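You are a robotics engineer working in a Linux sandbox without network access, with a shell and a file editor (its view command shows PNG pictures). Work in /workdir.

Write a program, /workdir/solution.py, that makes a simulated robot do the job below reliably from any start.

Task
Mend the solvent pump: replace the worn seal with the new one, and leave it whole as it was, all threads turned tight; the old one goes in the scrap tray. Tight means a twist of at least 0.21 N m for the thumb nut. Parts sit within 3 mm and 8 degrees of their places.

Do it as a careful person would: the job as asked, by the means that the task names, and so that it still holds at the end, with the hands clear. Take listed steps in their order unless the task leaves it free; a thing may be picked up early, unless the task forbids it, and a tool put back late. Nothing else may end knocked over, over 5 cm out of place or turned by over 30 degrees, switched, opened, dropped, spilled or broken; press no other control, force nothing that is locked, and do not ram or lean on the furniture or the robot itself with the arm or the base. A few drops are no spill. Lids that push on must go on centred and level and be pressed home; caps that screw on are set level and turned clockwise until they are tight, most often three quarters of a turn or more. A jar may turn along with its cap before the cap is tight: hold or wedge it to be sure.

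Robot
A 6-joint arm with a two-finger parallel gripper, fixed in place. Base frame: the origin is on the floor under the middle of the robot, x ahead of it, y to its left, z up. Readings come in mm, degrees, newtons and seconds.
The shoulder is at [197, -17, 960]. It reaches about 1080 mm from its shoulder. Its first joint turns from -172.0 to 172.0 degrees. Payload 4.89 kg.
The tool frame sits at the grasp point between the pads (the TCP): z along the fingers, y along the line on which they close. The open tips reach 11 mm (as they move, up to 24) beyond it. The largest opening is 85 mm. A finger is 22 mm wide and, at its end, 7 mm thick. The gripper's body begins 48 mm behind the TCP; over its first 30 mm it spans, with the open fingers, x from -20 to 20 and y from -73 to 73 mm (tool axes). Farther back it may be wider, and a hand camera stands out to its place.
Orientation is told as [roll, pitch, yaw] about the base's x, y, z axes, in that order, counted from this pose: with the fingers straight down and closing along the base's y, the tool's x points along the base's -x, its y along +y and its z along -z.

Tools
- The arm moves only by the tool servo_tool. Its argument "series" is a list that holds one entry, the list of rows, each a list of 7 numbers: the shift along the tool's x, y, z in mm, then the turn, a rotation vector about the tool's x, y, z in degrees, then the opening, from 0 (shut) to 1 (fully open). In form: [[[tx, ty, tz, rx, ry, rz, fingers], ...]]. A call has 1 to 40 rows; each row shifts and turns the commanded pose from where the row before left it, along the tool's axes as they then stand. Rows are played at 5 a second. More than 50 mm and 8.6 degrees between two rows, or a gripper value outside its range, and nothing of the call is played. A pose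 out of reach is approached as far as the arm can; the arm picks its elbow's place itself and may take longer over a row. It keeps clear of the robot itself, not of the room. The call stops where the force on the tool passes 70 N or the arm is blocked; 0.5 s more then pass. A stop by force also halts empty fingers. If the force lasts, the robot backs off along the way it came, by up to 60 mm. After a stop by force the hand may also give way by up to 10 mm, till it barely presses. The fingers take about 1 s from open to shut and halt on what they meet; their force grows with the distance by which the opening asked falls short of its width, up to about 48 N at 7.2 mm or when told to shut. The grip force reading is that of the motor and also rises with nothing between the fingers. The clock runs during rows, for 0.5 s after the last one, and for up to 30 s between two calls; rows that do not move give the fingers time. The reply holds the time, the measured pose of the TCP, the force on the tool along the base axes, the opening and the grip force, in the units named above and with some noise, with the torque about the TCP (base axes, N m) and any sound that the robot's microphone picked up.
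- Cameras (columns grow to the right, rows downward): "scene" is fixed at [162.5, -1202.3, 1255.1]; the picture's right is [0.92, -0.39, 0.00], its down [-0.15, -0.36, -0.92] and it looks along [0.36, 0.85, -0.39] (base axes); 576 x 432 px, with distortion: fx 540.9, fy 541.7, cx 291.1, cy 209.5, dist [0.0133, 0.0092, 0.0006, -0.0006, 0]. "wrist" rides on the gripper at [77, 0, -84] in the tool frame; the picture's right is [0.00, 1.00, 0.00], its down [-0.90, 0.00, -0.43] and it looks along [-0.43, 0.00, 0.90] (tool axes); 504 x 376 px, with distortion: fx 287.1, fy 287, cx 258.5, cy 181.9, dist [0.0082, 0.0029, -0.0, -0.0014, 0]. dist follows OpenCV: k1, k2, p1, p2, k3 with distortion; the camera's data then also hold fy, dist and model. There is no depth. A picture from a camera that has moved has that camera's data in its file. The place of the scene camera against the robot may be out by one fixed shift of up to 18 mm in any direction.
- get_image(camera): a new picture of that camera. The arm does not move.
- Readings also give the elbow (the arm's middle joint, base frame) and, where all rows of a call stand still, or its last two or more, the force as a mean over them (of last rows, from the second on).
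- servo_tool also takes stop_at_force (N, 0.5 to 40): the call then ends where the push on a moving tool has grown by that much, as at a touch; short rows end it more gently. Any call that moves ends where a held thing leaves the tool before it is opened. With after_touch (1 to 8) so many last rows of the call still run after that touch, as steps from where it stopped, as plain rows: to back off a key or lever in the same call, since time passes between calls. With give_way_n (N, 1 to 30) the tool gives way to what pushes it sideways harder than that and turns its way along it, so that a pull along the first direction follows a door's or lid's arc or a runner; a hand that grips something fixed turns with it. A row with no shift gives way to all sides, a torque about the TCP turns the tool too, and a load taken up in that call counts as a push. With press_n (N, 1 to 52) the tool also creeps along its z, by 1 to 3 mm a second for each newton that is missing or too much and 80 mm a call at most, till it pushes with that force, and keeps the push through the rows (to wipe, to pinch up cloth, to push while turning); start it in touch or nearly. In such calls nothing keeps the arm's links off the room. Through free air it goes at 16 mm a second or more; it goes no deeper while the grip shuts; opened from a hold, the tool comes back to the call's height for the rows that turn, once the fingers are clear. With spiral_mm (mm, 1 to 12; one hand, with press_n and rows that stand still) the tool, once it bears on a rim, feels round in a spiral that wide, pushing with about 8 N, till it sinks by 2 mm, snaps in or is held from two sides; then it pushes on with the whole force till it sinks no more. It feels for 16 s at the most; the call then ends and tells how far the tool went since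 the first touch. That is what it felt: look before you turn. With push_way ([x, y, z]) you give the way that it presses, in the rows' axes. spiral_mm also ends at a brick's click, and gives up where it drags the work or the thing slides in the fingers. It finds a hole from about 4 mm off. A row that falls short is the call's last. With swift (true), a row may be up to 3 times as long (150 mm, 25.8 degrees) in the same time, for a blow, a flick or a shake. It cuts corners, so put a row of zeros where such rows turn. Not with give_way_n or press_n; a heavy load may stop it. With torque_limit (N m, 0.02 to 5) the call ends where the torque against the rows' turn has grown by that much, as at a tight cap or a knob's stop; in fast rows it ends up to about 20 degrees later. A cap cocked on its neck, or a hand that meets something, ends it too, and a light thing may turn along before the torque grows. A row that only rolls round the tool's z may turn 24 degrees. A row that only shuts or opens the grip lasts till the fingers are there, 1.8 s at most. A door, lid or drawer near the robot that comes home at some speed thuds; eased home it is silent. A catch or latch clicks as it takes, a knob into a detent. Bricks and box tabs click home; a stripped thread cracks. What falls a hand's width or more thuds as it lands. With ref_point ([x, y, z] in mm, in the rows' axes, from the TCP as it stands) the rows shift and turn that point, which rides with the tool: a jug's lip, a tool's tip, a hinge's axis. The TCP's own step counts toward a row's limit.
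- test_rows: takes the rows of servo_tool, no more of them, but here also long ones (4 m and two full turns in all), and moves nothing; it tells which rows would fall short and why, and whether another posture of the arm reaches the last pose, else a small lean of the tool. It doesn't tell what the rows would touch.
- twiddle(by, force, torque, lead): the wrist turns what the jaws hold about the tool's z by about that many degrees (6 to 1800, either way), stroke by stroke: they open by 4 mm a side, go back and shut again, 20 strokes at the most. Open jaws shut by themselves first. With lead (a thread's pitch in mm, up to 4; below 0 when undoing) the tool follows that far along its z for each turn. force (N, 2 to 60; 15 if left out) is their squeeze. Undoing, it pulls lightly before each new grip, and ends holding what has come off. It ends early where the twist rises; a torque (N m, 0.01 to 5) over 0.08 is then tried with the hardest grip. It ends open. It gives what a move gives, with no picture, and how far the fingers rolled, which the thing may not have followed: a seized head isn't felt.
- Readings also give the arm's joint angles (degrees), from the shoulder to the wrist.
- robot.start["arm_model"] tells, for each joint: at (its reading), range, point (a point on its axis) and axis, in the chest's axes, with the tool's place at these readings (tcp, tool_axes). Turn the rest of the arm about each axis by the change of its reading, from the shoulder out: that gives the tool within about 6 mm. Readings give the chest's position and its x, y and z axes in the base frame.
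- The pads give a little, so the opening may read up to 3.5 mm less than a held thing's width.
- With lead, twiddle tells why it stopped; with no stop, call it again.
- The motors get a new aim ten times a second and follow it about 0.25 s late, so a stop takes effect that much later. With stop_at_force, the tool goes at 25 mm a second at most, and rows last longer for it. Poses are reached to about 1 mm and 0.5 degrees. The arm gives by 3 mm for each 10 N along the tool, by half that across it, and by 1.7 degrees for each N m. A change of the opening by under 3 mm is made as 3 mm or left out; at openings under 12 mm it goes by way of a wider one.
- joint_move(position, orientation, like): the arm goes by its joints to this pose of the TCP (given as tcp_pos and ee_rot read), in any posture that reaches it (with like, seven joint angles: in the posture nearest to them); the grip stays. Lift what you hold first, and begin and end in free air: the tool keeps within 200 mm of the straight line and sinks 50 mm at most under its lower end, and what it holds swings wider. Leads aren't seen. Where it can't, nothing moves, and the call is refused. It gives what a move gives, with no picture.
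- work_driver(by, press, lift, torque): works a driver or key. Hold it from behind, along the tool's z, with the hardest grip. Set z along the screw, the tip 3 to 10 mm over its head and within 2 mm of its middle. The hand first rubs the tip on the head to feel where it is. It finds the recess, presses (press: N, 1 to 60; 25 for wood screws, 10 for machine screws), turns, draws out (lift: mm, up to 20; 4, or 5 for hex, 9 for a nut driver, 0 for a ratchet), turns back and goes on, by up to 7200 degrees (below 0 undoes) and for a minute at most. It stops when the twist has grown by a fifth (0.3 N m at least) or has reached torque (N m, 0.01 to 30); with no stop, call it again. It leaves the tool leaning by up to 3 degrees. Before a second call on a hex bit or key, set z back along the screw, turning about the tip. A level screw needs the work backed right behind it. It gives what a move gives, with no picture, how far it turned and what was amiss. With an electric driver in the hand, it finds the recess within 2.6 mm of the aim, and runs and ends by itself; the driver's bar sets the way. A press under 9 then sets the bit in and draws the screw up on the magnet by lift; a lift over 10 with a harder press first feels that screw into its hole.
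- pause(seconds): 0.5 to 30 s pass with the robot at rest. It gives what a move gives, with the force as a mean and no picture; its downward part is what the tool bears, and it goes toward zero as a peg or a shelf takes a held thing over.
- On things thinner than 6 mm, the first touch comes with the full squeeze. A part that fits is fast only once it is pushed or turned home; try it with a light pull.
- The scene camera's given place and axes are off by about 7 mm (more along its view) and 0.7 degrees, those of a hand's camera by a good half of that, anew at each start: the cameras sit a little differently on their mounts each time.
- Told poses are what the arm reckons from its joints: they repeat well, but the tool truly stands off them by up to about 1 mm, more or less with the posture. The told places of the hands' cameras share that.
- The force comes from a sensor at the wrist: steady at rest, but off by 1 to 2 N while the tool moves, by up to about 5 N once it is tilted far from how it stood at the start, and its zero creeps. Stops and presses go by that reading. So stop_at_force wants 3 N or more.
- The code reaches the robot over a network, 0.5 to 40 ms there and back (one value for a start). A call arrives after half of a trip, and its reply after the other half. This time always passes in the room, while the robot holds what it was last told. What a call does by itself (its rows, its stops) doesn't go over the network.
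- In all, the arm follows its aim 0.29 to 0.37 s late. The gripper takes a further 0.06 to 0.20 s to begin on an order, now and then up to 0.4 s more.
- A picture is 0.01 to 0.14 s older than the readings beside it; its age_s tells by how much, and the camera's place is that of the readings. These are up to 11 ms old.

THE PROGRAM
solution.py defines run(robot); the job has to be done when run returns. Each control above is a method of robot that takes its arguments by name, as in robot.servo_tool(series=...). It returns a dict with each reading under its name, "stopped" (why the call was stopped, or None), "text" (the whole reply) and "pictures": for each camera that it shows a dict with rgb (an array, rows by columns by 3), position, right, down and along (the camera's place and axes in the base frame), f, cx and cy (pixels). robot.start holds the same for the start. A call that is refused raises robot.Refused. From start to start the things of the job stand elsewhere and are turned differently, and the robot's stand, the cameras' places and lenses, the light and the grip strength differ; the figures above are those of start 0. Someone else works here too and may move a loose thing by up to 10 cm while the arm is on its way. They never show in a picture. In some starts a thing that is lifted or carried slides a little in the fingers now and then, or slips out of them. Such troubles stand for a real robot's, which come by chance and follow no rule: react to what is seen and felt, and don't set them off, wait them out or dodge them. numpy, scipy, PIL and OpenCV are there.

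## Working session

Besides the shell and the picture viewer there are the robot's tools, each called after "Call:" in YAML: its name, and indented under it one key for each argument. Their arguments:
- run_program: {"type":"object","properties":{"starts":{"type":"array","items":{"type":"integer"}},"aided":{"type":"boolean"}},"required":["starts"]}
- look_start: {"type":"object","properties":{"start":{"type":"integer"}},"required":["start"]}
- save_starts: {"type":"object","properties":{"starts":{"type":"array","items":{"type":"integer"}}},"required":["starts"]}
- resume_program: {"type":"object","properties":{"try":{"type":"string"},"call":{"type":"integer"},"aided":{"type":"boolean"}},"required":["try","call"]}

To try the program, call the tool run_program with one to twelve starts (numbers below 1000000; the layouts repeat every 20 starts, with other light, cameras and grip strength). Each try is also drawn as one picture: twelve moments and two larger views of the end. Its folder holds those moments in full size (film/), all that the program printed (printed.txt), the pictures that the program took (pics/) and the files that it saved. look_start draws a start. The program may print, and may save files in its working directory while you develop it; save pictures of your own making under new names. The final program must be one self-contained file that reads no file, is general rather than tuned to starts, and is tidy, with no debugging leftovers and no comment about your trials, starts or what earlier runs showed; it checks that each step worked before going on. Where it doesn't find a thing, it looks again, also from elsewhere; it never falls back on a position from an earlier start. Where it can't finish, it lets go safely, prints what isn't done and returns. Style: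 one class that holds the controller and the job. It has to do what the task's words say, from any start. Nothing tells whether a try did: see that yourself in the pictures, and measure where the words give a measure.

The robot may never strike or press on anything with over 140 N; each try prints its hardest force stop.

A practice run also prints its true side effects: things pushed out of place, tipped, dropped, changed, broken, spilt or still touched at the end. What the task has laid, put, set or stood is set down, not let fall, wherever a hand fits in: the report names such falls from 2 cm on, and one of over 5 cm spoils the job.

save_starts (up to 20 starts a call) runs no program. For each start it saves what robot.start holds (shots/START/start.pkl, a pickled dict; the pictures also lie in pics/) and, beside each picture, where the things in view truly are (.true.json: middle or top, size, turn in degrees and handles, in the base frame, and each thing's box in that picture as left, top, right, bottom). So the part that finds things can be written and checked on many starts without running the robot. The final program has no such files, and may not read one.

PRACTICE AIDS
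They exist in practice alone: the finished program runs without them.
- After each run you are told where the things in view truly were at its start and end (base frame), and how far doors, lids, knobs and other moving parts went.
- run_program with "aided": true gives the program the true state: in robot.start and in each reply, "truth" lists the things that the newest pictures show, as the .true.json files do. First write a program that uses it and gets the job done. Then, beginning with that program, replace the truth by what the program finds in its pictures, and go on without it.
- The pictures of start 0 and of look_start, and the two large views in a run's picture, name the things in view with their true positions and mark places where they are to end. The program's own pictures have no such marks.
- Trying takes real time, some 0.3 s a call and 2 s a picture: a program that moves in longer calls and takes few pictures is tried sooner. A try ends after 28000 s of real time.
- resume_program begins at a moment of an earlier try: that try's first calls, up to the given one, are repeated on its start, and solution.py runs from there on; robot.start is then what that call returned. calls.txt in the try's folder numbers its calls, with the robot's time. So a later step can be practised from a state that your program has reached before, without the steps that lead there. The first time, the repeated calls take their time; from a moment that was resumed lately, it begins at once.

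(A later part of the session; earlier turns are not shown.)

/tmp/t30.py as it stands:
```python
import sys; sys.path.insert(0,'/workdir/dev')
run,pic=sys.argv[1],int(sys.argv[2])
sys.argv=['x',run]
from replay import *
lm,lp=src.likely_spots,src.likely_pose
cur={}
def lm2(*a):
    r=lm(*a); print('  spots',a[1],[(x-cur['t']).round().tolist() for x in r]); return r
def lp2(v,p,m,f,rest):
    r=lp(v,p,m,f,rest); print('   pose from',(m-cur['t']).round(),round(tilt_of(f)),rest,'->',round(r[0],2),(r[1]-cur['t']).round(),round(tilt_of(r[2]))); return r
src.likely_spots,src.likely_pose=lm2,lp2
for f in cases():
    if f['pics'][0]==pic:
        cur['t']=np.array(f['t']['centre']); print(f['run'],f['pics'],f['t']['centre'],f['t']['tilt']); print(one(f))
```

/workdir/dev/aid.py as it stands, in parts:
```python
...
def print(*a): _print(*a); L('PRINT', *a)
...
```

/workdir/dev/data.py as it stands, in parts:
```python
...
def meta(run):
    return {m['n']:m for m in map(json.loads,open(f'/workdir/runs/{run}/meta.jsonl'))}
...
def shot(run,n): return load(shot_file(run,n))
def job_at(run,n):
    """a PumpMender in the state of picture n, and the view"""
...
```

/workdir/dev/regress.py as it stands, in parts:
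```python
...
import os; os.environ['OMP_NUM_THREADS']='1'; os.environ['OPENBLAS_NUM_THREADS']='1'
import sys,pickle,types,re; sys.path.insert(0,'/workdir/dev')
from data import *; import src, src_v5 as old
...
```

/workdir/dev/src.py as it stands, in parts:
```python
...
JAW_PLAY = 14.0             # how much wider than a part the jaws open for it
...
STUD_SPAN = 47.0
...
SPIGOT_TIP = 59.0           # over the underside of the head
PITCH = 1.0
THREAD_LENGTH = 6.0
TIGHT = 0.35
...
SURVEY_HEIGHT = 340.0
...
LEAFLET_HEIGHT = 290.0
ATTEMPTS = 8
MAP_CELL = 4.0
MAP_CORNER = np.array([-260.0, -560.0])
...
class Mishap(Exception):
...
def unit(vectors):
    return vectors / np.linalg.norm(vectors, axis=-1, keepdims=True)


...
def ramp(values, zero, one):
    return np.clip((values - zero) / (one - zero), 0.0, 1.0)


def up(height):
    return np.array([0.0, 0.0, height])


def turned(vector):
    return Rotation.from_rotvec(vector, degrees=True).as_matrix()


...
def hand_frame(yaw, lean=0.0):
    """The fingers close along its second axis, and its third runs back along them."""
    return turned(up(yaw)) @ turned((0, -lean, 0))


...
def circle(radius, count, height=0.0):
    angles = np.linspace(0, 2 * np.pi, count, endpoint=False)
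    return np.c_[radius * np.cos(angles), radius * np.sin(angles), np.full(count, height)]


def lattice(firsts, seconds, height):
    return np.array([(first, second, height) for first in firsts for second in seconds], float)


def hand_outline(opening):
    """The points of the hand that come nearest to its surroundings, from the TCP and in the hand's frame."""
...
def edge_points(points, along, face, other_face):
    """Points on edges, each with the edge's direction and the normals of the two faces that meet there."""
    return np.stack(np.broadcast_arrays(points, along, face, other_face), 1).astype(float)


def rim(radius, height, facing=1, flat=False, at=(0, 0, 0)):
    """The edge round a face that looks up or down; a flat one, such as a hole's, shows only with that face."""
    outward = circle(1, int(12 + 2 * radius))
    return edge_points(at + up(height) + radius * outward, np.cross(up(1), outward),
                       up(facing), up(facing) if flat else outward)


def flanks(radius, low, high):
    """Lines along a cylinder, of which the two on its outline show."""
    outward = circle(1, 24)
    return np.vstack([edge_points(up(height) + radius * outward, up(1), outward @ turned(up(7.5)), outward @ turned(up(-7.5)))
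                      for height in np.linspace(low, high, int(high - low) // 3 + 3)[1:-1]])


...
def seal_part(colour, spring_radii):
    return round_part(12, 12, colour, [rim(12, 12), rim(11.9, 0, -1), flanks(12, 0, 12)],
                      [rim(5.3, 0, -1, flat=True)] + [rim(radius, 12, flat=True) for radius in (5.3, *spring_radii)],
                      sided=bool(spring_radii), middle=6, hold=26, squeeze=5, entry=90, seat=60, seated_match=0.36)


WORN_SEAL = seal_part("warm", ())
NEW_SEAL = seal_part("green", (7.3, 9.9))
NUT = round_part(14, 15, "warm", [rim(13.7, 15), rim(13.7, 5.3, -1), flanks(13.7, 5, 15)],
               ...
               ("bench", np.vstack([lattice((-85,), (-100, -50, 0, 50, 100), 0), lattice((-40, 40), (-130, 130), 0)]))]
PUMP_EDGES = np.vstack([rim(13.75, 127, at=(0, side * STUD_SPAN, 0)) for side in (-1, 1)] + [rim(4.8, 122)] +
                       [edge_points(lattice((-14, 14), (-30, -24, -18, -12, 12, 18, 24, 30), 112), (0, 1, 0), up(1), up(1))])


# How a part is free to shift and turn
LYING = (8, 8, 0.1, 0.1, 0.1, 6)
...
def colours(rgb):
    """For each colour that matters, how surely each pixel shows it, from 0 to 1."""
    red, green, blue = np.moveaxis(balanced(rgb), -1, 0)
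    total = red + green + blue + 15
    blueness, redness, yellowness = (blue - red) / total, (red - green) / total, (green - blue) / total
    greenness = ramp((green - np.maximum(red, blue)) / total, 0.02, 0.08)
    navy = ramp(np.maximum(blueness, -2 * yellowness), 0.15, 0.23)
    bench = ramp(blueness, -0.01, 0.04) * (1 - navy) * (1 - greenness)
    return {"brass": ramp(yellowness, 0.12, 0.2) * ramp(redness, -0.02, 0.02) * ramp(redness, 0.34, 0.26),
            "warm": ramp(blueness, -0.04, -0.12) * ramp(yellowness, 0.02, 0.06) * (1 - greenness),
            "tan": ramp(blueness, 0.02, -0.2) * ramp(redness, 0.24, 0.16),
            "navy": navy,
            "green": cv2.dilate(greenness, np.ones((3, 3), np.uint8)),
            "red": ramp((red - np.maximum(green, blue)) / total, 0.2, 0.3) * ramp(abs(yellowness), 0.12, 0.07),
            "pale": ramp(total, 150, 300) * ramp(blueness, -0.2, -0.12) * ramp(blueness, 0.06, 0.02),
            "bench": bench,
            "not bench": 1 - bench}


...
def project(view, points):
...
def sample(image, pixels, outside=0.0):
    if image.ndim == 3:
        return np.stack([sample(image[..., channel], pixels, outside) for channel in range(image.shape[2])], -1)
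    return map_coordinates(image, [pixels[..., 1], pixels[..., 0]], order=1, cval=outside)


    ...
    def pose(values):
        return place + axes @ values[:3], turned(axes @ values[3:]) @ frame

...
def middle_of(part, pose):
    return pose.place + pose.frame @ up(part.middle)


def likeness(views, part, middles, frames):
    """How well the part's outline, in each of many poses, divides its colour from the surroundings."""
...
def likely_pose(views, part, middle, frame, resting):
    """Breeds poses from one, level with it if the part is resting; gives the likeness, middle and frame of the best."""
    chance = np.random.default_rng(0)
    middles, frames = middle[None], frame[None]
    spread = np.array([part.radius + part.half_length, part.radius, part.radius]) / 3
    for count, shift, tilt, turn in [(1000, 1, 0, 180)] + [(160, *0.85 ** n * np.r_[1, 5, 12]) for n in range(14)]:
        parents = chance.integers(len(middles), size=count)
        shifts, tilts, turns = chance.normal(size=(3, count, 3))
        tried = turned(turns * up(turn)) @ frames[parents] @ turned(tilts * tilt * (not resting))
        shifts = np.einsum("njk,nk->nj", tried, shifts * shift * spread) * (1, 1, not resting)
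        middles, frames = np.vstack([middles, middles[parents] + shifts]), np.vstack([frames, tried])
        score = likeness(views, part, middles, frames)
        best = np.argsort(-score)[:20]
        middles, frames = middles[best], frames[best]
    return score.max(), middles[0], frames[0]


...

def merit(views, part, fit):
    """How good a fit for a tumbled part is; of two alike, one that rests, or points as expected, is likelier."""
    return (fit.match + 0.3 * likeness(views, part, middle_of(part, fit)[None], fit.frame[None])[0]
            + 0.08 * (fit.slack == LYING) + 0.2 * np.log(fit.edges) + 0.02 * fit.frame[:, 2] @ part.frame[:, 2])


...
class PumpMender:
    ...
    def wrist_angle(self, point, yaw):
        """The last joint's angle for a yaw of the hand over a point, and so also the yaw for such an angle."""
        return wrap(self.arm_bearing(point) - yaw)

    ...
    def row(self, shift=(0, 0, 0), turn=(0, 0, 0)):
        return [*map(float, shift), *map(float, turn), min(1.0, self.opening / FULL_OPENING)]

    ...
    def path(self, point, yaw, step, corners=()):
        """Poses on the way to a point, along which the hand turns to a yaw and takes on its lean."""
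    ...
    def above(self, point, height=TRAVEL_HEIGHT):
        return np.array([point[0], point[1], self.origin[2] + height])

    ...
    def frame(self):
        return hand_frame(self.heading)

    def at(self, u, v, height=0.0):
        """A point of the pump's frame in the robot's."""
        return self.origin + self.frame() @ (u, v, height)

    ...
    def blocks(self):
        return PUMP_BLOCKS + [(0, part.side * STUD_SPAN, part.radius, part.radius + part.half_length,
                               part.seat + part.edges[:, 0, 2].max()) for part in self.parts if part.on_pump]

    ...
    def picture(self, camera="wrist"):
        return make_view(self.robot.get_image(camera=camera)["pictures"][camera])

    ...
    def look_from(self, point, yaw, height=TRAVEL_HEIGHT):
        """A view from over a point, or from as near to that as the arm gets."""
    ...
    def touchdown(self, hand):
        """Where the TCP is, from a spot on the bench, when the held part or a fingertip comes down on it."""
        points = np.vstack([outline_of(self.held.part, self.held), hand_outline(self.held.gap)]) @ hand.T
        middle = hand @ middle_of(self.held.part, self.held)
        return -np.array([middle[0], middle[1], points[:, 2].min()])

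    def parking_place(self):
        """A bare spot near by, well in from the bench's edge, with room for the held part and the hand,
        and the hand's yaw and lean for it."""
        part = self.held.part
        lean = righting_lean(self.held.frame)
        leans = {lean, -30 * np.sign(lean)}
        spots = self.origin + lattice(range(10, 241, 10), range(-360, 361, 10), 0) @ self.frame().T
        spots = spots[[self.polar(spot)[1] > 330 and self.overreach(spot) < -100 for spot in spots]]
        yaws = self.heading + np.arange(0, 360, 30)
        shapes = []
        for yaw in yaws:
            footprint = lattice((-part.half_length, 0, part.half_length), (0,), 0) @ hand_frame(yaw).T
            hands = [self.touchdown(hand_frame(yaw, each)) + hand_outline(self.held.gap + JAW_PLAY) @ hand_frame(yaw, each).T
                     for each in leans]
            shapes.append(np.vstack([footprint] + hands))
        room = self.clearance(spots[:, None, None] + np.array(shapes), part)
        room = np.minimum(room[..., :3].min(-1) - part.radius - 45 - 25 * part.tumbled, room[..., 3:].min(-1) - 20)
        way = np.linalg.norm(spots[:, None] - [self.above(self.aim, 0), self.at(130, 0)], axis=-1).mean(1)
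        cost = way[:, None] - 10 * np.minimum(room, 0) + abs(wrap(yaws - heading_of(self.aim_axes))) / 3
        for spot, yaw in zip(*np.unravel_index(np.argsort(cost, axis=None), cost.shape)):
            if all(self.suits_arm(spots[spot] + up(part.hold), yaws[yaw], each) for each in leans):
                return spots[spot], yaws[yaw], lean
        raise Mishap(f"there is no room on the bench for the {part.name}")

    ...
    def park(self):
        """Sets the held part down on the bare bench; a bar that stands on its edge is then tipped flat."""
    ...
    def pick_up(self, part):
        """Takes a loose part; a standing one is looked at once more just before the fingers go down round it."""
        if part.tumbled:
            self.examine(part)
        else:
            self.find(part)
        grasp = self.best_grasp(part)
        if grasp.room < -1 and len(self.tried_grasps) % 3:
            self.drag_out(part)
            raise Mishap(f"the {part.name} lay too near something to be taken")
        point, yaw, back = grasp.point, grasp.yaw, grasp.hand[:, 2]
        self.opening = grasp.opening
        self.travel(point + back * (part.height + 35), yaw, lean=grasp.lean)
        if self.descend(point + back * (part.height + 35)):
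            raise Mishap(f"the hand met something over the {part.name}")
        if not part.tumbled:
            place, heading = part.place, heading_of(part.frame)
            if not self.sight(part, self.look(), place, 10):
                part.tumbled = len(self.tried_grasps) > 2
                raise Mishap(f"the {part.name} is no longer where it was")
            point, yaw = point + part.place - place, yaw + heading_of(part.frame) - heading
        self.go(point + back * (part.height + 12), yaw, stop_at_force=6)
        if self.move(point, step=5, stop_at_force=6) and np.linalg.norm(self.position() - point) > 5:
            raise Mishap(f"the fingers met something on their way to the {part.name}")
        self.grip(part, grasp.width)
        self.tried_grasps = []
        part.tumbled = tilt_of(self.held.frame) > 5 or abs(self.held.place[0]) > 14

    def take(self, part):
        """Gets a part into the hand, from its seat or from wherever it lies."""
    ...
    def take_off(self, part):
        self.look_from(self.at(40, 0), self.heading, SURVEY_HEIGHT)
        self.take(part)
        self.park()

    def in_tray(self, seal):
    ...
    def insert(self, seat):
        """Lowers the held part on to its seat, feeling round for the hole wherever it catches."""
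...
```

View /tmp/a.png

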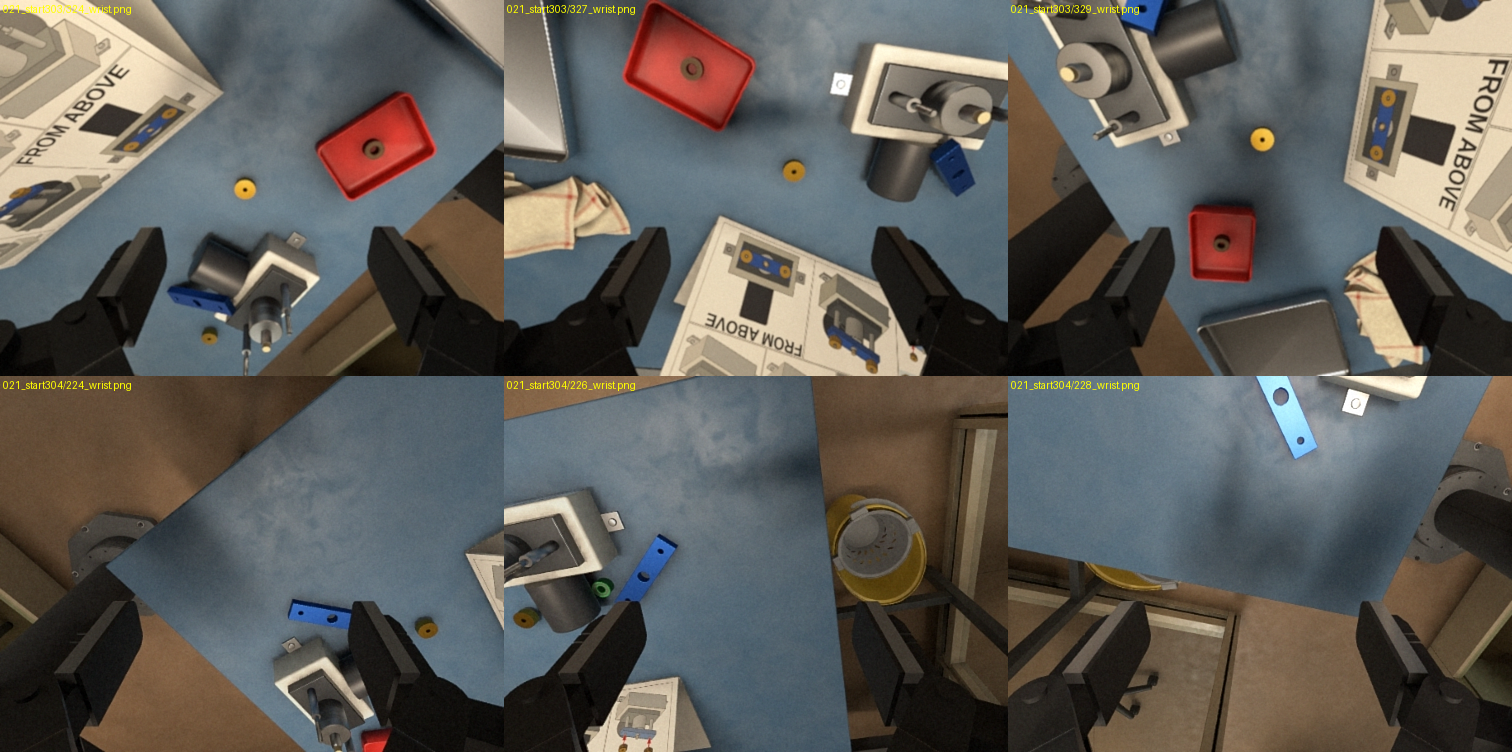

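```bash
cd /workdir; python - <<'E'
s=open('dev/src.py').read()
s=s.replace("[(1000, 1, 0, 180)] + [(160, *0.85 ** n * np.r_[1, 5, 12]) for n in range(14)]","[(1500, 1, 15, 180)] + [(200, *0.87 ** n * np.r_[1, 10, 12]) for n in range(20)]")
open('dev/src.py','w').write(s)
E
python /tmp/t30.py 021_start303 315 | grep -E "False|lamp"; python /tmp/t30.py 023_start352 109 | grep -E "False|lamp"; python /tmp/t30.py 023_start355 343 | grep -E "False|lamp"; python /tmp/t30.py 023_start352 448 | grep -E "False|lamp"
```

```text
   pose from [  7. -37.  23.] 0 False -> 0.98 [-0. -0. -1.] 30
   pose from [  7. -37.  23.] 90 False -> 0.68 [-0. -0. -1.] 112
   pose from [ -9.  39. -25.] 0 False -> 0.96 [-0.  1. -0.] 32
   pose from [ -9.  39. -25.] 90 False -> 0.67 [-1. -0. -1.] 68
   pose from [35. 31. 47.] 0 False -> 0.31 [26.  7. 33.] 8
   pose from [35. 31. 47.] 90 False -> 0.38 [20.  4. 32.] 90
ok  21.303:315 lamp bar near z35  t152 4s | f s0.96 m0.95 e1   t29  | f s0.95 m0.93 e1   t29 
   pose from [-11. -40.  -2.] 0 False -> 0.9 [ 1.  1. -2.] 28
   pose from [-11. -40.  -2.] 90 False -> 0.73 [ 0.  1. -5.] 39
   pose from [13. 40. -2.] 0 False -> 0.91 [ 1.  1. -1.] 30
   pose from [13. 40. -2.] 90 False -> 0.73 [ 1.  1. -5.] 135
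   pose from [  1. -28.  74.] 0 False -> 0.36 [ -1. -19.  31.] 54
   pose from [  1. -28.  74.] 90 False -> 0.42 [ 6.  7. 37.] 100
ok  23.352:109 lamp bar near z12  t28  5s | f s0.88 m0.89 e1   t27  | f s0.87 m0.89 e1   t27 
   pose from [-24.  28.  23.] 0 False -> 0.84 [ 2. -1. -1.] 34
   pose from [-24.  28.  23.] 90 False -> 0.7 [ 2. -2.  2.] 132
   pose from [ 32. -32. -29.] 0 False -> 0.82 [ 1. -1. -1.] 32
   pose from [ 32. -32. -29.] 90 False -> 0.84 [ 2. -1. -1.] 145
   pose from [ 152. -100.   -5.] 0 False -> 0.4 [118. -60.  40.] 46
   pose from [ 152. -100.   -5.] 90 False -> 0.34 [126. -65.  30.] 110
ok  23.355:343 lamp bar wide z39  t33  4s | f s0.75 m0.86 e1   t33  | f s0.75 m0.85 e1   t147
   pose from [ 7. 47. 13.] 0 False -> 0.64 [ 5. -1. -2.] 66
   pose from [ 7. 47. 13.] 90 False -> 0.81 [ 3. -0. -3.] 98
   pose from [ -9. -49.  -3.] 0 False -> 0.7 [-1.  1. -2.] 80
   pose from [ -9. -49.  -3.] 90 False -> 0.81 [ 2. -0. -3.] 98
   pose from [-33. 103. 101.] 0 False -> 0.36 [-21.  52.  63.] 56
   pose from [-33. 103. 101.] 90 False -> 0.23 [-34.  45.  93.] 111
ok  23.352:448 lamp bar wide z29  t90  4s | f s0.70 m0.81 e3   t92  | f s0.70 m0.81 e3   t92 
```

```bash
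cd /workdir; (time python dev/replay.py 021 023 -k near > /tmp/near_new.txt) 2>&1 | tail -3; grep -c ^ok /tmp/near_new.txt; grep -v ^ok /tmp/near_new.txt | cut -c1-130
```

```text
Still running in the background as job /tmp/bash_jobs.1000/c92a85923029 (pid 9595).
```

```bash
cd /workdir; python - <<'E'
s=open('dev/src.py').read()
def rep(a,b):
    global s
    assert s.count(a)==1,(s.count(a),a)
    s=s.replace(a,b)
rep("ATTEMPTS = 8\n","ATTEMPTS = 10\n")
rep('''        self.look_from(self.at(40, 0), self.heading, SURVEY_HEIGHT)
        self.take(part)
        self.park()
''','''        """Moves a part from the pump to the bench; one that has had a fall is left to be examined there once more."""
        fallen = part.tumbled
        self.look_from(self.at(40, 0), self.heading, SURVEY_HEIGHT)
        self.take(part)
        self.park()
        part.tumbled = part.tumbled or fallen
''')
rep('''        if grasp.room < -1 and len(self.tried_grasps) % 3:
''','''        if grasp.room < LEAST_ROOM[(len(self.tried_grasps) - 1) % len(LEAST_ROOM)]:
''')
rep("ATTEMPTS = 10\n","ATTEMPTS = 10\nLEAST_ROOM = (-3, 2, -np.inf)   # for the hand at a part, attempt by attempt; with less, the part is first drawn out\n")
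open('dev/src.py','w').write(s)
E
awk 'length>120{print FILENAME":"NR": "$0}' dev/src.py
```

```text
dev/src.py:141:     return np.vstack([edge_points(up(height) + radius * outward, up(1), outward @ turned(up(7.5)), outward @ turned(up(-7.5)))
dev/src.py:204:                        [edge_points(lattice((-14, 14), (-30, -24, -18, -12, 12, 18, 24, 30), 112), (0, 1, 0), up(1), up(1))])
dev/src.py:249:     lens = np.array([[picture["f"], 0, picture["cx"]], [0, picture.get("fy", picture["f"]), picture["cy"]], [0, 0, 1.0]])
dev/src.py:256:     return SimpleNamespace(**{**vars(view), "eye": view.eye + view.axes @ mount[:3], "axes": view.axes @ turned(mount[3:])})
dev/src.py:745:         return [np.array([self.at(*corner) for corner in product((u - half_u, u + half_u), (v - half_v, v + half_v), (0, top))])
dev/src.py:843:         yaws = [self.wrist_angle(around, wrist) for wrist in np.copysign(115, self.now["joint angles"][-1]) * np.r_[1, 0, -1]]
dev/src.py:982:             hands = [self.touchdown(hand_frame(yaw, each)) + hand_outline(self.held.gap + JAW_PLAY) @ hand_frame(yaw, each).T
```

```bash
cd /workdir; python - <<'E'
s=open('dev/src.py').read()
def rep(a,b):
    global s
    assert s.count(a)==1,(s.count(a),a)
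    s=s.replace(a,b)
rep('''    outward = circle(1, 24)
    return np.vstack([edge_points(up(height) + radius * outward, up(1), outward @ turned(up(7.5)), outward @ turned(up(-7.5)))
''','''    outward = circle(1, 24)
    faces = outward @ turned(up(7.5)), outward @ turned(up(-7.5))
    return np.vstack([edge_points(up(height) + radius * outward, up(1), *faces)
''')
rep('''PUMP_EDGES = np.vstack([rim(13.75, 127, at=(0, side * STUD_SPAN, 0)) for side in (-1, 1)] + [rim(4.8, 122)] +
                       [edge_points(lattice((-14, 14), (-30, -24, -18, -12, 12, 18, 24, 30), 112), (0, 1, 0), up(1), up(1))])

''','''# The tops of the nuts, of the head's spigot and of the clamp bar
PUMP_EDGES = np.vstack([rim(13.75, 127, at=(0, -STUD_SPAN, 0)), rim(13.75, 127, at=(0, STUD_SPAN, 0)), rim(4.8, 122),
                        edge_points(lattice((-14, 14), (-30, -24, -18, -12, 12, 18, 24, 30), 112),
                                    (0, 1, 0), up(1), up(1))])
''')
rep('''    lens = np.array([[picture["f"], 0, picture["cx"]], [0, picture.get("fy", picture["f"]), picture["cy"]], [0, 0, 1.0]])
''','''    fx, fy = picture["f"], picture.get("fy", picture["f"])
    lens = np.array([[fx, 0, picture["cx"]], [0, fy, picture["cy"]], [0, 0, 1.0]])
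''')
rep('''    return SimpleNamespace(**{**vars(view), "eye": view.eye + view.axes @ mount[:3], "axes": view.axes @ turned(mount[3:])})
''','''    eye, axes = view.eye + view.axes @ mount[:3], view.axes @ turned(mount[3:])
    return SimpleNamespace(**{**vars(view), "eye": eye, "axes": axes})
''')
rep('''        return [np.array([self.at(*corner) for corner in product((u - half_u, u + half_u), (v - half_v, v + half_v), (0, top))])
                for u, v, half_u, half_v, top in self.blocks()]
''','''        signs = list(product((-1, 1), (-1, 1), (0, 1)))
        return [np.array([self.at(u + a * half_u, v + b * half_v, c * top) for a, b, c in signs])
                for u, v, half_u, half_v, top in self.blocks()]
''')
rep('''        yaws = [self.wrist_angle(around, wrist) for wrist in np.copysign(115, self.now["joint angles"][-1]) * np.r_[1, 0, -1]]
''','''        nearest = np.copysign(115, self.now["joint angles"][-1])
        yaws = [self.wrist_angle(around, wrist) for wrist in (nearest, 0, -nearest)]
''')
rep('''            hands = [self.touchdown(hand_frame(yaw, each)) + hand_outline(self.held.gap + JAW_PLAY) @ hand_frame(yaw, each).T
                     for each in leans]
            shapes.append(np.vstack([footprint] + hands))
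''','''            hands = [hand_frame(yaw, each) for each in leans]
            shapes.append(np.vstack([footprint] + [self.touchdown(hand) + open_hand @ hand.T for hand in hands]))
''')
rep('''        shapes = []
        for yaw in yaws:
''','''        open_hand, shapes = hand_outline(self.held.gap + JAW_PLAY), []
        for yaw in yaws:
''')
open('dev/src.py','w').write(s)
E
awk 'length>120{print FILENAME":"NR": "$0}' dev/src.py; python -c "
import ast,sys
t=ast.parse(open('dev/src.py').read()); src=open('dev/src.py').read()
import re
names=[n.name for n in ast.walk(t) if isinstance(n,(ast.FunctionDef,))]+[x.id for n in t.body if isinstance(n,ast.Assign) for x in n.targets if isinstance(x,ast.Name)]
print([n for n in names if len(re.findall(r'\b'+n+r'\b',src))<2])
"; cat /tmp/near_new.txt | wc -l
```

```text
['__init__']
131
```

```bash
cat /tmp/bash_jobs.1000/c92a85923029/stdout; cd /workdir; sed -i 's/import sys,time; sys.path.insert(0,.\/workdir\/dev.)/import sys,time; sys.path.insert(0,"\/workdir\/dev")/' dev/replay.py
```

```text
real	10m35.923s
user	20m45.608s
sys	0m9.983s
119
BAD 21.305:178 new seal near z6   t0   10s | R s0.73 m0.90 e1   t180 | R s0.73 m0.90 e1   t180
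BAD 21.305:231 new seal near z6   t0   10s | R s0.75 m0.95 e0   t180 | R s0.75 m0.95 e0   t180
BAD 21.305:333 new seal near z6   t0   10s | R s1.05 m0.85 e1   t180 | R s1.05 m0.85 e1   t180
BAD 21.305:401 new seal near z6   t0   10s | R s1.08 m0.79 e0   t180 | R s1.07 m0.78 e0   t180
neg 21.306:263 orn seal near  6s | R s0.96 m0.92 e999 t0   | R s0.96 m0.92 e999 t0  
neg 21.306:299 orn seal near  5s | R s0.92 m0.93 e999 t0   | f s0.91 m0.97 e999 t0  
BAD 23.342:468 humb nut near z120 t180 4s | f s0.79 m0.47 e3   t155 | f s0.82 m0.47 e4   t26 
BAD 23.353:356 new seal near z6   t0   11s | R s1.05 m0.67 e1   t180 | R s1.06 m0.57 e1   t0  
BAD 23.353:386 new seal near z6   t0   9s | R s0.83 m0.85 e1   t180 | R s0.83 m0.85 e1   t180
BAD 23.353:450 new seal near z6   t0   9s | R s0.86 m0.82 e1   t180 | R s0.86 m0.82 e1   t180
BAD 23.359:145 new seal near z6   t0   9s | R s0.60 m0.93 e1   t180 | R s0.60 m0.91 e1   t180
BAD 23.359:171 new seal near z6   t0   6s | R s0.65 m0.85 e1   t180 | R s0.65 m0.80 e1   t180
neg 23.359:275 new seal near  7s | R s1.04 m0.95 e999 t180 | R s1.04 m0.95 e999 t180
```

```bash
cd /workdir; grep -E "FIT new seal reach 40|GRASP new seal|put_on|TOSS new" runs/023_start353/log.txt runs/023_start359/log.txt -h | cut -c1-130 | head -50; grep "new seal" /tmp/near_new.txt | grep ^ok | cut -c1-110
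```

```text
===== put_on new seal
GRASP new seal off [0.0, 0.0, 20.0] yaw -90 lean 0 w 24.0 cost 0.0 room 17.3
TOSS new seal [-0.3, -0.9, 125.2]
FIT new seal reach 40 ('R', [135.1, -182.8, 12.0], 'tilt', 180, 'match', 0.96) true tilt 180 err 1.4
GRASP new seal off [-10.0, 0.0, 20.0] yaw -161 lean -45 w 23.9 cost 137.9 room 9.2
FIT new seal reach 40 ('R', [106.5, 73.8, 12.0], 'tilt', 90, 'match', 0.65) true tilt 90 err 1.3
GRASP new seal off [0.0, 0.0, 20.0] yaw -88 lean 0 w 24.0 cost 58.6 room 13.3
FIT new seal reach 40 ('R', [149.9, 134.1, 12.0], 'tilt', 180, 'match', 0.98) true tilt 180 err 1.5
GRASP new seal off [0.0, 0.0, 20.0] yaw -90 lean 0 w 24.0 cost 148.5 room 20.1
TOSS new seal [150.5, 140.4, 55.0]
FIT new seal reach 40 ('R', [148.6, 154.1, 12.0], 'tilt', 180, 'match', 0.94) true tilt 180 err 1.3
GRASP new seal off [0.0, 0.0, 20.0] yaw -86 lean 0 w 24.0 cost 148.6 room 11.9
FIT new seal reach 40 ('R', [150.1, 129.7, 12.0], 'tilt', 180, 'match', 0.97) true tilt 180 err 1.1
GRASP new seal off [-0.0, 0.0, 20.0] yaw -95 lean 0 w 24.0 cost 148.7 room 19.6
TOSS new seal [149.6, 132.1, 55.5]
FIT new seal reach 40 ('R', [115.2, 129.2, 12.0], 'tilt', 180, 'match', 0.69) true tilt 0 err 0.9
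GRASP new seal off [-0.0, 0.0, 20.0] yaw -41 lean 0 w 24.0 cost 150.1 room 8.8
TOSS new seal [138.1, 139.4, 56.4]
FIT new seal reach 40 ('R', [132.5, 137.2, 12.0], 'tilt', 180, 'match', 0.86) true tilt 0 err 1.4
GRASP new seal off [10.0, 0.0, 20.0] yaw -11 lean 35 w 23.9 cost 141.1 room 2.3
TOSS new seal [129.2, 136.9, 61.2]
FIT new seal reach 40 ('R', [122.3, 137.2, 12.0], 'tilt', 180, 'match', 0.69) true tilt 0 err 1.3
GRASP new seal off [0.0, 0.0, 20.0] yaw -155 lean 0 w 24.0 cost 150.7 room 10.2
FIT new seal reach 40 ('R', [150.7, 126.3, 12.0], 'tilt', 180, 'match', 0.83) true tilt 0 err 0.7
GRASP new seal off [0.0, 0.0, 20.0] yaw -88 lean 0 w 24.0 cost 148.5 room 21.1
FIT new seal reach 40 ('R', [150.2, 127.4, 12.0], 'tilt', 180, 'match', 0.81) true tilt 0 err 1.0
GRASP new seal off [10.0, 0.0, 20.0] yaw -55 lean 35 w 23.9 cost 139.6 room 4.2
FIT new seal reach 40 ('f', [151.0, 119.2, 11.3], 'tilt', 89, 'match', 0.8) true tilt 90 err 1.7
GRASP new seal off [0.0, 0.0, 20.0] yaw 90 lean -30 w 24.0 cost 55.2 room 11.2
FIT new seal reach 40 ('R', [148.1, 119.2, 12.0], 'tilt', 90, 'match', 0.9) true tilt 90 err 1.8
GRASP new seal off [0.0, 0.0, 20.0] yaw 90 lean -30 w 24.0 cost 56.5 room 10.5
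FIT new seal reach 40 ('R', [110.5, 79.9, -0.0], 'tilt', 0, 'match', 0.58) true tilt 0 err 1.1
GRASP new seal off [-0.0, -0.0, 20.0] yaw -86 lean 0 w 24.0 cost 0.1 room 16.7
===== put_on pump head
===== put_on clamp bar
===== put_on right thumb nut
===== put_on left thumb nut
===== put_on new seal
GRASP new seal off [0.0, 0.0, 20.0] yaw 140 lean 0 w 24.0 cost 4.3 room 14.0
TOSS new seal [208.1, 247.0, 56.3]
FIT new seal reach 40 ('R', [230.4, 282.5, 12.0], 'tilt', 180, 'match', 0.94) true tilt 0 err 0.6
GRASP new seal off [10.0, -0.0, 20.0] yaw -11 lean 35 w 24.0 cost 141.2 room 16.4
TOSS new seal [195.6, 281.3, 62.7]
FIT new seal reach 40 ('R', [165.1, 332.0, 12.0], 'tilt', 180, 'match', 0.85) true tilt 0 err 0.6
GRASP new seal off [-10.0, 0.0, 20.0] yaw -100 lean -45 w 24.0 cost 135.8 room 10.8
FIT new seal reach 40 ('R', [26.9, 259.5, 12.0], 'tilt', 90, 'match', 0.68) true tilt 90 err 0.9
GRASP new seal off [0.0, -0.0, 20.9] yaw 60 lean -45 w 24.0 cost 40.9 room 10.5
TOSS new seal [37.0, 277.3, 53.1]
FIT new seal reach 40 ('R', [28.2, 259.2, 12.0], 'tilt', 90, 'match', 0.65) true tilt 90 err 0.8
GRASP new seal off [0.0, -0.0, 20.9] yaw 60 lean -45 w 24.0 cost 40.9 room 10.5
ok  21.300:180 new seal near z6   t0   10s | R s1.08 m0.71 e1   t0   | R s1.08 m0.71 e1   t0  
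ok  21.303:178 new seal near z6   t0   10s | R s0.98 m0.64 e0   t0   | R s0.98 m0.64 e0   t0  
ok  21.305:205 new seal near z11  t90  7s | f s0.88 m0.92 e1   t85  | f s0.84 m0.78 e1   t86 
ok  21.305:265 new seal near z11  t90  6s | R s1.07 m0.73 e1   t90  | R s1.07 m0.73 e1   t90 
ok  21.305:302 new seal near z6   t180 10s | R s1.07 m0.98 e0   t180 | R s1.07 m0.98 e0   t180
ok  21.305:475 new seal near z6   t0   10s | R s1.09 m0.66 e0   t0   | R s1.09 m0.66 e0   t0  
ok  21.310:146 new seal near z6   t0   7s | R s1.09 m0.76 e1   t0   | R s1.09 m0.75 e1   t0  
ok  23.342:209 new seal near z6   t0   10s | R s1.10 m0.76 e1   t0   | R s1.10 m0.74 e1   t0  
ok  23.342:239 new seal near z11  t90  9s | R s0.84 m0.67 e2   t90  | R s0.86 m0.65 e2   t90 
ok  23.342:272 new seal near z6   t0   9s | R s1.09 m0.77 e1   t0   | R s1.09 m0.77 e1   t0  
ok  23.342:302 new seal near z64  t31  5s | f s1.01 m0.68 e1   t30  | f s1.02 m0.65 e1   t30 
ok  23.342:333 new seal near z6   t0   10s | R s0.83 m0.65 e1   t0   | R s0.82 m0.65 e1   t0  
ok  23.347:239 new seal near z6   t0   11s | R s0.77 m0.67 e1   t0   | R s0.77 m0.67 e1   t0  
ok  23.349:330 new seal near z6   t0   10s | R s0.81 m0.63 e1   t0   | R s0.79 m0.64 e1   t0  
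ok  23.352:254 new seal near z6   t180 11s | R s0.92 m0.89 e0   t180 | R s0.93 m0.86 e0   t180
ok  23.352:282 new seal near z6   t180 10s | R s0.98 m0.93 e1   t180 | R s0.98 m0.93 e1   t180
ok  23.352:319 new seal near z11  t90  9s | R s1.09 m0.73 e1   t90  | R s1.09 m0.73 e1   t90 
ok  23.352:357 new seal near z6   t0   10s | R s1.09 m0.79 e1   t0   | R s1.09 m0.79 e1   t0  
ok  23.353:197 new seal near z6   t180 10s | R s0.83 m0.97 e1   t180 | R s0.83 m0.95 e1   t180
ok  23.353:232 new seal near z11  t90  10s | R s1.07 m0.64 e1   t90  | R s1.07 m0.64 e1   t90 
ok  23.353:267 new seal near z6   t180 10s | R s0.88 m0.97 e1   t180 | R s0.88 m0.97 e1   t180
ok  23.353:295 new seal near z6   t180 10s | R s0.88 m0.95 e1   t180 | R s0.88 m0.95 e1   t180
ok  23.353:518 new seal near z11  t90  5s | f s0.99 m0.81 e2   t89  | f s0.98 m0.78 e2   t89 
ok  23.353:547 new seal near z11  t90  7s | R s1.00 m0.90 e2   t90  | R s1.00 m0.89 e2   t90 
ok  23.353:582 new seal near z6   t0   8s | R s1.08 m0.59 e1   t0   | R s1.08 m0.57 e1   t0  
ok  23.357:219 new seal near z11  t90  5s | R s1.08 m0.74 e1   t90  | R s1.08 m0.74 e1   t90 
ok  23.357:256 new seal near z6   t0   9s | R s1.05 m0.59 e1   t0   | R s1.05 m0.58 e1   t0  
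ok  23.358:218 new seal near z6   t0   5s | R s1.07 m0.72 e1   t0   | R s1.07 m0.72 e1   t0  
ok  23.358:248 new seal near z11  t90  5s | R s0.86 m0.81 e1   t90  | R s0.86 m0.80 e1   t90 
ok  23.358:280 new seal near z11  t90  8s | R s1.09 m0.77 e1   t90  | R s1.09 m0.77 e1   t90 
ok  23.358:315 new seal near z6   t0   8s | R s1.04 m0.71 e1   t0   | R s1.04 m0.71 e1   t0  
ok  23.359:205 new seal near z11  t90  7s | R s1.04 m0.68 e1   t90  | R s1.04 m0.67 e1   t90 
ok  23.359:307 new seal near z6   t0   8s | R s1.04 m0.53 e1   t0   | R s1.04 m0.53 e1   t0  
```

```bash
cd /workdir; cat > /tmp/t36.py <<'E'
import sys; sys.path.insert(0,'/workdir/dev')
from data import *; from src import *
ims=[]
for a in sys.argv[1:]:
    run,n=a.split(':'); n=int(n); MM=meta(run); ks=[k for k in MM if k>=n][:3]; row=[]
    for k in ks:
        m,v,M=job_at(run,k); t=[t for t in M['truth'] if t['name']=='new seal'][0]
        x,y=project(v,np.array(t['centre'])).round().astype(int); im=shot(run,k)['rgb'][y-30:y+30,x-30:x+30]
        im=cv2.resize(im,(200,200),interpolation=cv2.INTER_CUBIC); cv2.putText(im,f"{run[9:]}:{k} t{t['tilt']} y{t['yaw']:.0f}",(2,14),0,0.45,(255,255,0)); row.append(im)
    print(a,t); ims.append(np.vstack(row))
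Image.fromarray(np.hstack(ims)).save('/tmp/a.png')
E
python /tmp/t36.py 023_start359:145 023_start353:386 023_start353:267 023_start353:582 021_start305:231 021_start305:302 021_start305:475 | cut -c1-300
```

```text
023_start359:145 {'name': 'new seal', 'centre': [747.0, -69.0, 746.0], 'size': [24.0, 23.0, 12.0], 'yaw': 52.0, 'tilt': 0, 'foot_top_z': [740.0, 752.0]}
023_start353:386 {'name': 'new seal', 'centre': [747.0, -213.0, 746.0], 'size': [24.0, 23.0, 12.0], 'yaw': -16.0, 'tilt': 0, 'foot_top_z': [740.0, 752.0]}
023_start353:267 {'name': 'new seal', 'centre': [764.0, -216.0, 746.0], 'size': [24.0, 23.0, 12.0], 'yaw': -37.0, 'tilt': 180, 'foot_top_z': [740.0, 752.0]}
023_start353:582 {'name': 'new seal', 'centre': [725.0, -270.0, 746.0], 'size': [24.0, 23.0, 12.0], 'yaw': 20.0, 'tilt': 0, 'foot_top_z': [740.0, 752.0]}
021_start305:231 {'name': 'new seal', 'centre': [638.0, -169.0, 746.0], 'size': [24.0, 23.0, 12.0], 'yaw': -179.0, 'tilt': 0, 'foot_top_z': [740.0, 752.0]}
021_start305:302 {'name': 'new seal', 'centre': [498.0, -510.0, 746.0], 'size': [24.0, 23.0, 12.0], 'yaw': -124.0, 'tilt': 180, 'foot_top_z': [740.0, 752.0]}
021_start305:475 {'name': 'new seal', 'centre': [486.0, -509.0, 746.0], 'size': [24.0, 23.0, 12.0], 'yaw': -90.0, 'tilt': 0, 'foot_top_z': [740.0, 752.0]}
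```

View /tmp/a.png

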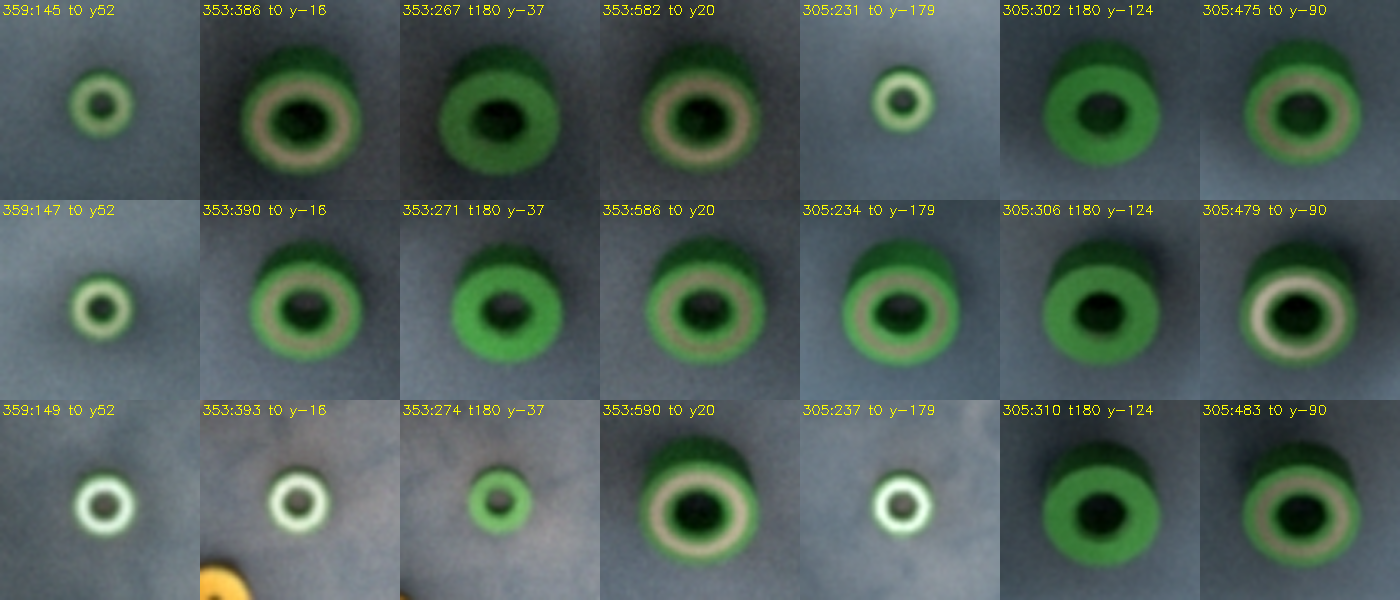

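```bash
cd /workdir; python - <<'E'
s=open('dev/src.py').read()
def rep(a,b):
    global s
    assert s.count(a)==1,(s.count(a),a)
    s=s.replace(a,b)
rep('''    blueness, redness, yellowness = (blue - red) / total, (red - green) / total, (green - blue) / total
    greenness = ramp((green - np.maximum(red, blue)) / total, 0.02, 0.08)
''','''    blueness, redness, yellowness = (blue - red) / total, (red - green) / total, (green - blue) / total
    greenness = np.minimum(-redness, yellowness)
    greenish = ramp(greenness, 0.02, 0.08)
''')
rep("(1 - navy) * (1 - greenness)","(1 - navy) * (1 - greenish)")
rep("0.02, 0.06) * (1 - greenness),","0.02, 0.06) * (1 - greenish),")
rep('''cv2.dilate(greenness, np.ones((3, 3), np.uint8)),
''','''cv2.dilate(greenish, np.ones((3, 3), np.uint8)),
            "deep green": ramp(greenness, 0.05, 0.11),
''')
rep('''def merit(views, part, fit):
    """How good a fit for a tumbled part is; of two alike, one that rests, or points as expected, is likelier."""
    return (fit.match + 0.3 * likeness(views, part, middle_of(part, fit)[None], fit.frame[None])[0]
            + 0.08 * (fit.slack == LYING) + 0.2 * np.log(fit.edges) + 0.02 * fit.frame[:, 2] @ part.frame[:, 2])
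''','''def spring_vote(view, seal, pose):
    """From -1 to 1, how well a view bears out a pose of the new seal, whose metal spring shows only from above."""
    facing = unit(view.eye - pose.place) @ pose.frame[:, 2]
    ring = pose.place + circle(np.mean(SPRING_RADII), 12, seal.height * (facing > 0)) @ pose.frame.T
    return facing * (1 - 2 * sample(view.colours["deep green"], project(view, ring), 0.5).mean())


def merit(views, part, fit):
    """How good a fit for a tumbled part is; of two alike, one that rests, or points as expected, is likelier."""
    votes = [spring_vote(view, part, fit) for view in views if part.colour == "green"]
    return (fit.match + 0.3 * likeness(views, part, middle_of(part, fit)[None], fit.frame[None])[0] + 0.1 * sum(votes)
            + 0.08 * (fit.slack == LYING) + 0.2 * np.log(fit.edges) + 0.02 * fit.frame[:, 2] @ part.frame[:, 2])
''')
rep('NEW_SEAL = seal_part("green", (7.3, 9.9))','NEW_SEAL = seal_part("green", SPRING_RADII)')
rep('''PITCH = 1.0
''','''SPRING_RADII = (7.3, 9.9)   # of the metal ring in the top of the new seal
PITCH = 1.0
''')
open('dev/src.py','w').write(s)
E
python dev/replay.py 019 021 023 -p "new seal" -k near | cut -c1-120
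```

```text
ok  19.200:152 new seal near z6   t0   7s | R s1.10 m0.83 e0   t0   | R s1.10 m0.83 e0   t0  
ok  19.204:225 new seal near z6   t0   8s | R s1.06 m0.77 e0   t0   | R s1.06 m0.77 e0   t0  
ok  19.205:147 new seal near z11  t90  5s | R s0.86 m0.85 e2   t90  | R s0.86 m0.85 e2   t90 
ok  19.205:173 new seal near z11  t90  7s | R s0.76 m0.85 e3   t90  | R s0.76 m0.85 e3   t90 
ok  19.205:199 new seal near z6   t180 7s | R s0.96 m0.94 e1   t180 | R s0.97 m0.94 e1   t180
ok  19.205:267 new seal near z11  t90  5s | R s1.06 m0.66 e2   t90  | R s1.06 m0.66 e2   t90 
neg 19.205:305 new seal near  7s | R s0.89 m0.96 e999 t180 | R s0.88 m0.96 e999 t180
ok  19.205:341 new seal near z11  t90  7s | R s1.03 m0.71 e2   t90  | R s1.03 m0.71 e2   t90 
ok  19.205:379 new seal near z6   t0   8s | R s1.08 m0.58 e1   t0   | R s1.08 m0.58 e1   t0  
ok  19.212:247 new seal near z6   t180 8s | R s0.97 m0.87 e1   t180 | R s0.97 m0.86 e1   t180
ok  19.212:313 new seal near z11  t90  8s | R s1.06 m0.85 e1   t90  | R s1.06 m0.89 e1   t90 
ok  19.212:351 new seal near z6   t0   7s | R s1.09 m0.83 e1   t0   | R s1.09 m0.83 e1   t0  
ok  21.300:180 new seal near z6   t0   7s | R s1.08 m0.71 e1   t0   | R s1.08 m0.71 e1   t0  
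ok  21.303:178 new seal near z6   t0   7s | R s0.98 m0.64 e0   t0   | R s0.98 m0.64 e0   t0  
ok  21.305:178 new seal near z6   t0   8s | R s0.72 m0.68 e0   t0   | R s0.72 m0.68 e0   t0  
ok  21.305:205 new seal near z11  t90  5s | f s0.88 m0.92 e1   t85  | f s0.85 m0.92 e1   t87 
ok  21.305:231 new seal near z6   t0   8s | R s0.75 m0.70 e0   t0   | R s0.76 m0.69 e0   t0  
ok  21.305:265 new seal near z11  t90  5s | f s1.07 m0.77 e0   t90  | R s1.07 m0.73 e1   t90 
ok  21.305:302 new seal near z6   t180 7s | R s1.07 m0.98 e0   t180 | R s1.07 m0.98 e0   t180
ok  21.305:333 new seal near z6   t0   8s | R s1.07 m0.67 e1   t0   | R s1.07 m0.67 e1   t0  
ok  21.305:401 new seal near z6   t0   7s | R s1.08 m0.64 e0   t0   | R s1.08 m0.64 e0   t0  
ok  21.305:475 new seal near z6   t0   8s | R s1.09 m0.66 e0   t0   | R s1.09 m0.66 e0   t0  
ok  21.310:146 new seal near z6   t0   7s | R s1.09 m0.76 e1   t0   | R s1.09 m0.75 e1   t0  
ok  23.342:209 new seal near z6   t0   7s | R s1.10 m0.76 e1   t0   | R s1.10 m0.74 e1   t0  
ok  23.342:239 new seal near z11  t90  7s | R s0.86 m0.61 e2   t90  | R s0.86 m0.61 e2   t90 
ok  23.342:272 new seal near z6   t0   8s | R s1.09 m0.77 e1   t0   | R s1.09 m0.77 e1   t0  
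ok  23.342:302 new seal near z64  t31  4s | f s1.01 m0.68 e1   t30  | f s1.02 m0.65 e1   t30 
ok  23.342:333 new seal near z6   t0   8s | R s0.83 m0.65 e1   t0   | R s0.82 m0.65 e1   t0  
ok  23.347:239 new seal near z6   t0   9s | R s0.77 m0.67 e1   t0   | R s0.77 m0.67 e1   t0  
ok  23.349:330 new seal near z6   t0   8s | R s0.79 m0.64 e1   t0   | R s0.81 m0.63 e1   t0  
ok  23.352:254 new seal near z6   t180 8s | R s0.92 m0.89 e0   t180 | R s0.93 m0.86 e0   t180
ok  23.352:282 new seal near z6   t180 7s | R s0.98 m0.93 e1   t180 | R s0.98 m0.93 e1   t180
ok  23.352:319 new seal near z11  t90  7s | R s1.09 m0.73 e1   t90  | R s1.09 m0.73 e1   t90 
ok  23.352:357 new seal near z6   t0   7s | R s1.09 m0.79 e1   t0   | R s1.09 m0.79 e1   t0  
ok  23.353:197 new seal near z6   t180 8s | R s0.83 m0.97 e1   t180 | R s0.83 m0.95 e1   t180
ok  23.353:232 new seal near z11  t90  7s | R s1.08 m0.57 e1   t90  | f s1.06 m0.65 e1   t89 
ok  23.353:267 new seal near z6   t180 8s | R s0.88 m0.97 e1   t180 | R s0.88 m0.97 e1   t180
ok  23.353:295 new seal near z6   t180 8s | R s0.88 m0.95 e1   t180 | R s0.88 m0.95 e1   t180
ok  23.353:356 new seal near z6   t0   8s | R s1.06 m0.57 e1   t0   | R s1.06 m0.57 e1   t0  
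ok  23.353:386 new seal near z6   t0   8s | R s0.84 m0.64 e1   t0   | R s0.84 m0.64 e1   t0  
ok  23.353:450 new seal near z6   t0   8s | R s0.86 m0.62 e1   t0   | R s0.87 m0.61 e1   t0  
ok  23.353:518 new seal near z11  t90  5s | f s0.99 m0.81 e2   t89  | f s0.98 m0.78 e2   t89 
ok  23.353:547 new seal near z11  t90  9s | R s1.00 m0.90 e2   t90  | R s1.00 m0.89 e2   t90 
ok  23.353:582 new seal near z6   t0   10s | R s1.08 m0.59 e1   t0   | R s1.08 m0.57 e1   t0  
ok  23.357:219 new seal near z11  t90  6s | R s1.08 m0.74 e1   t90  | R s1.08 m0.74 e1   t90 
ok  23.357:256 new seal near z6   t0   11s | R s1.05 m0.59 e1   t0   | R s1.05 m0.58 e1   t0  
ok  23.358:218 new seal near z6   t0   6s | R s1.07 m0.72 e1   t0   | R s1.07 m0.72 e1   t0  
ok  23.358:248 new seal near z11  t90  6s | R s0.86 m0.81 e1   t90  | R s0.86 m0.80 e1   t90 
ok  23.358:280 new seal near z11  t90  9s | R s1.09 m0.77 e1   t90  | R s1.09 m0.77 e1   t90 
ok  23.358:315 new seal near z6   t0   9s | R s1.04 m0.71 e1   t0   | R s1.04 m0.71 e1   t0  
ok  23.359:145 new seal near z6   t0   12s | R s0.61 m0.64 e1   t0   | R s0.62 m0.61 e1   t0  
ok  23.359:171 new seal near z6   t0   7s | R s0.66 m0.60 e1   t0   | R s0.65 m0.60 e1   t0  
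ok  23.359:205 new seal near z11  t90  9s | R s1.04 m0.67 e1   t90  | R s1.04 m0.67 e1   t90 
neg 23.359:275 new seal near  9s | R s1.04 m0.95 e999 t180 | R s1.04 m0.95 e999 t180
ok  23.359:307 new seal near z6   t0   10s | R s1.04 m0.53 e1   t0   | R s1.04 m0.53 e1   t0  
```

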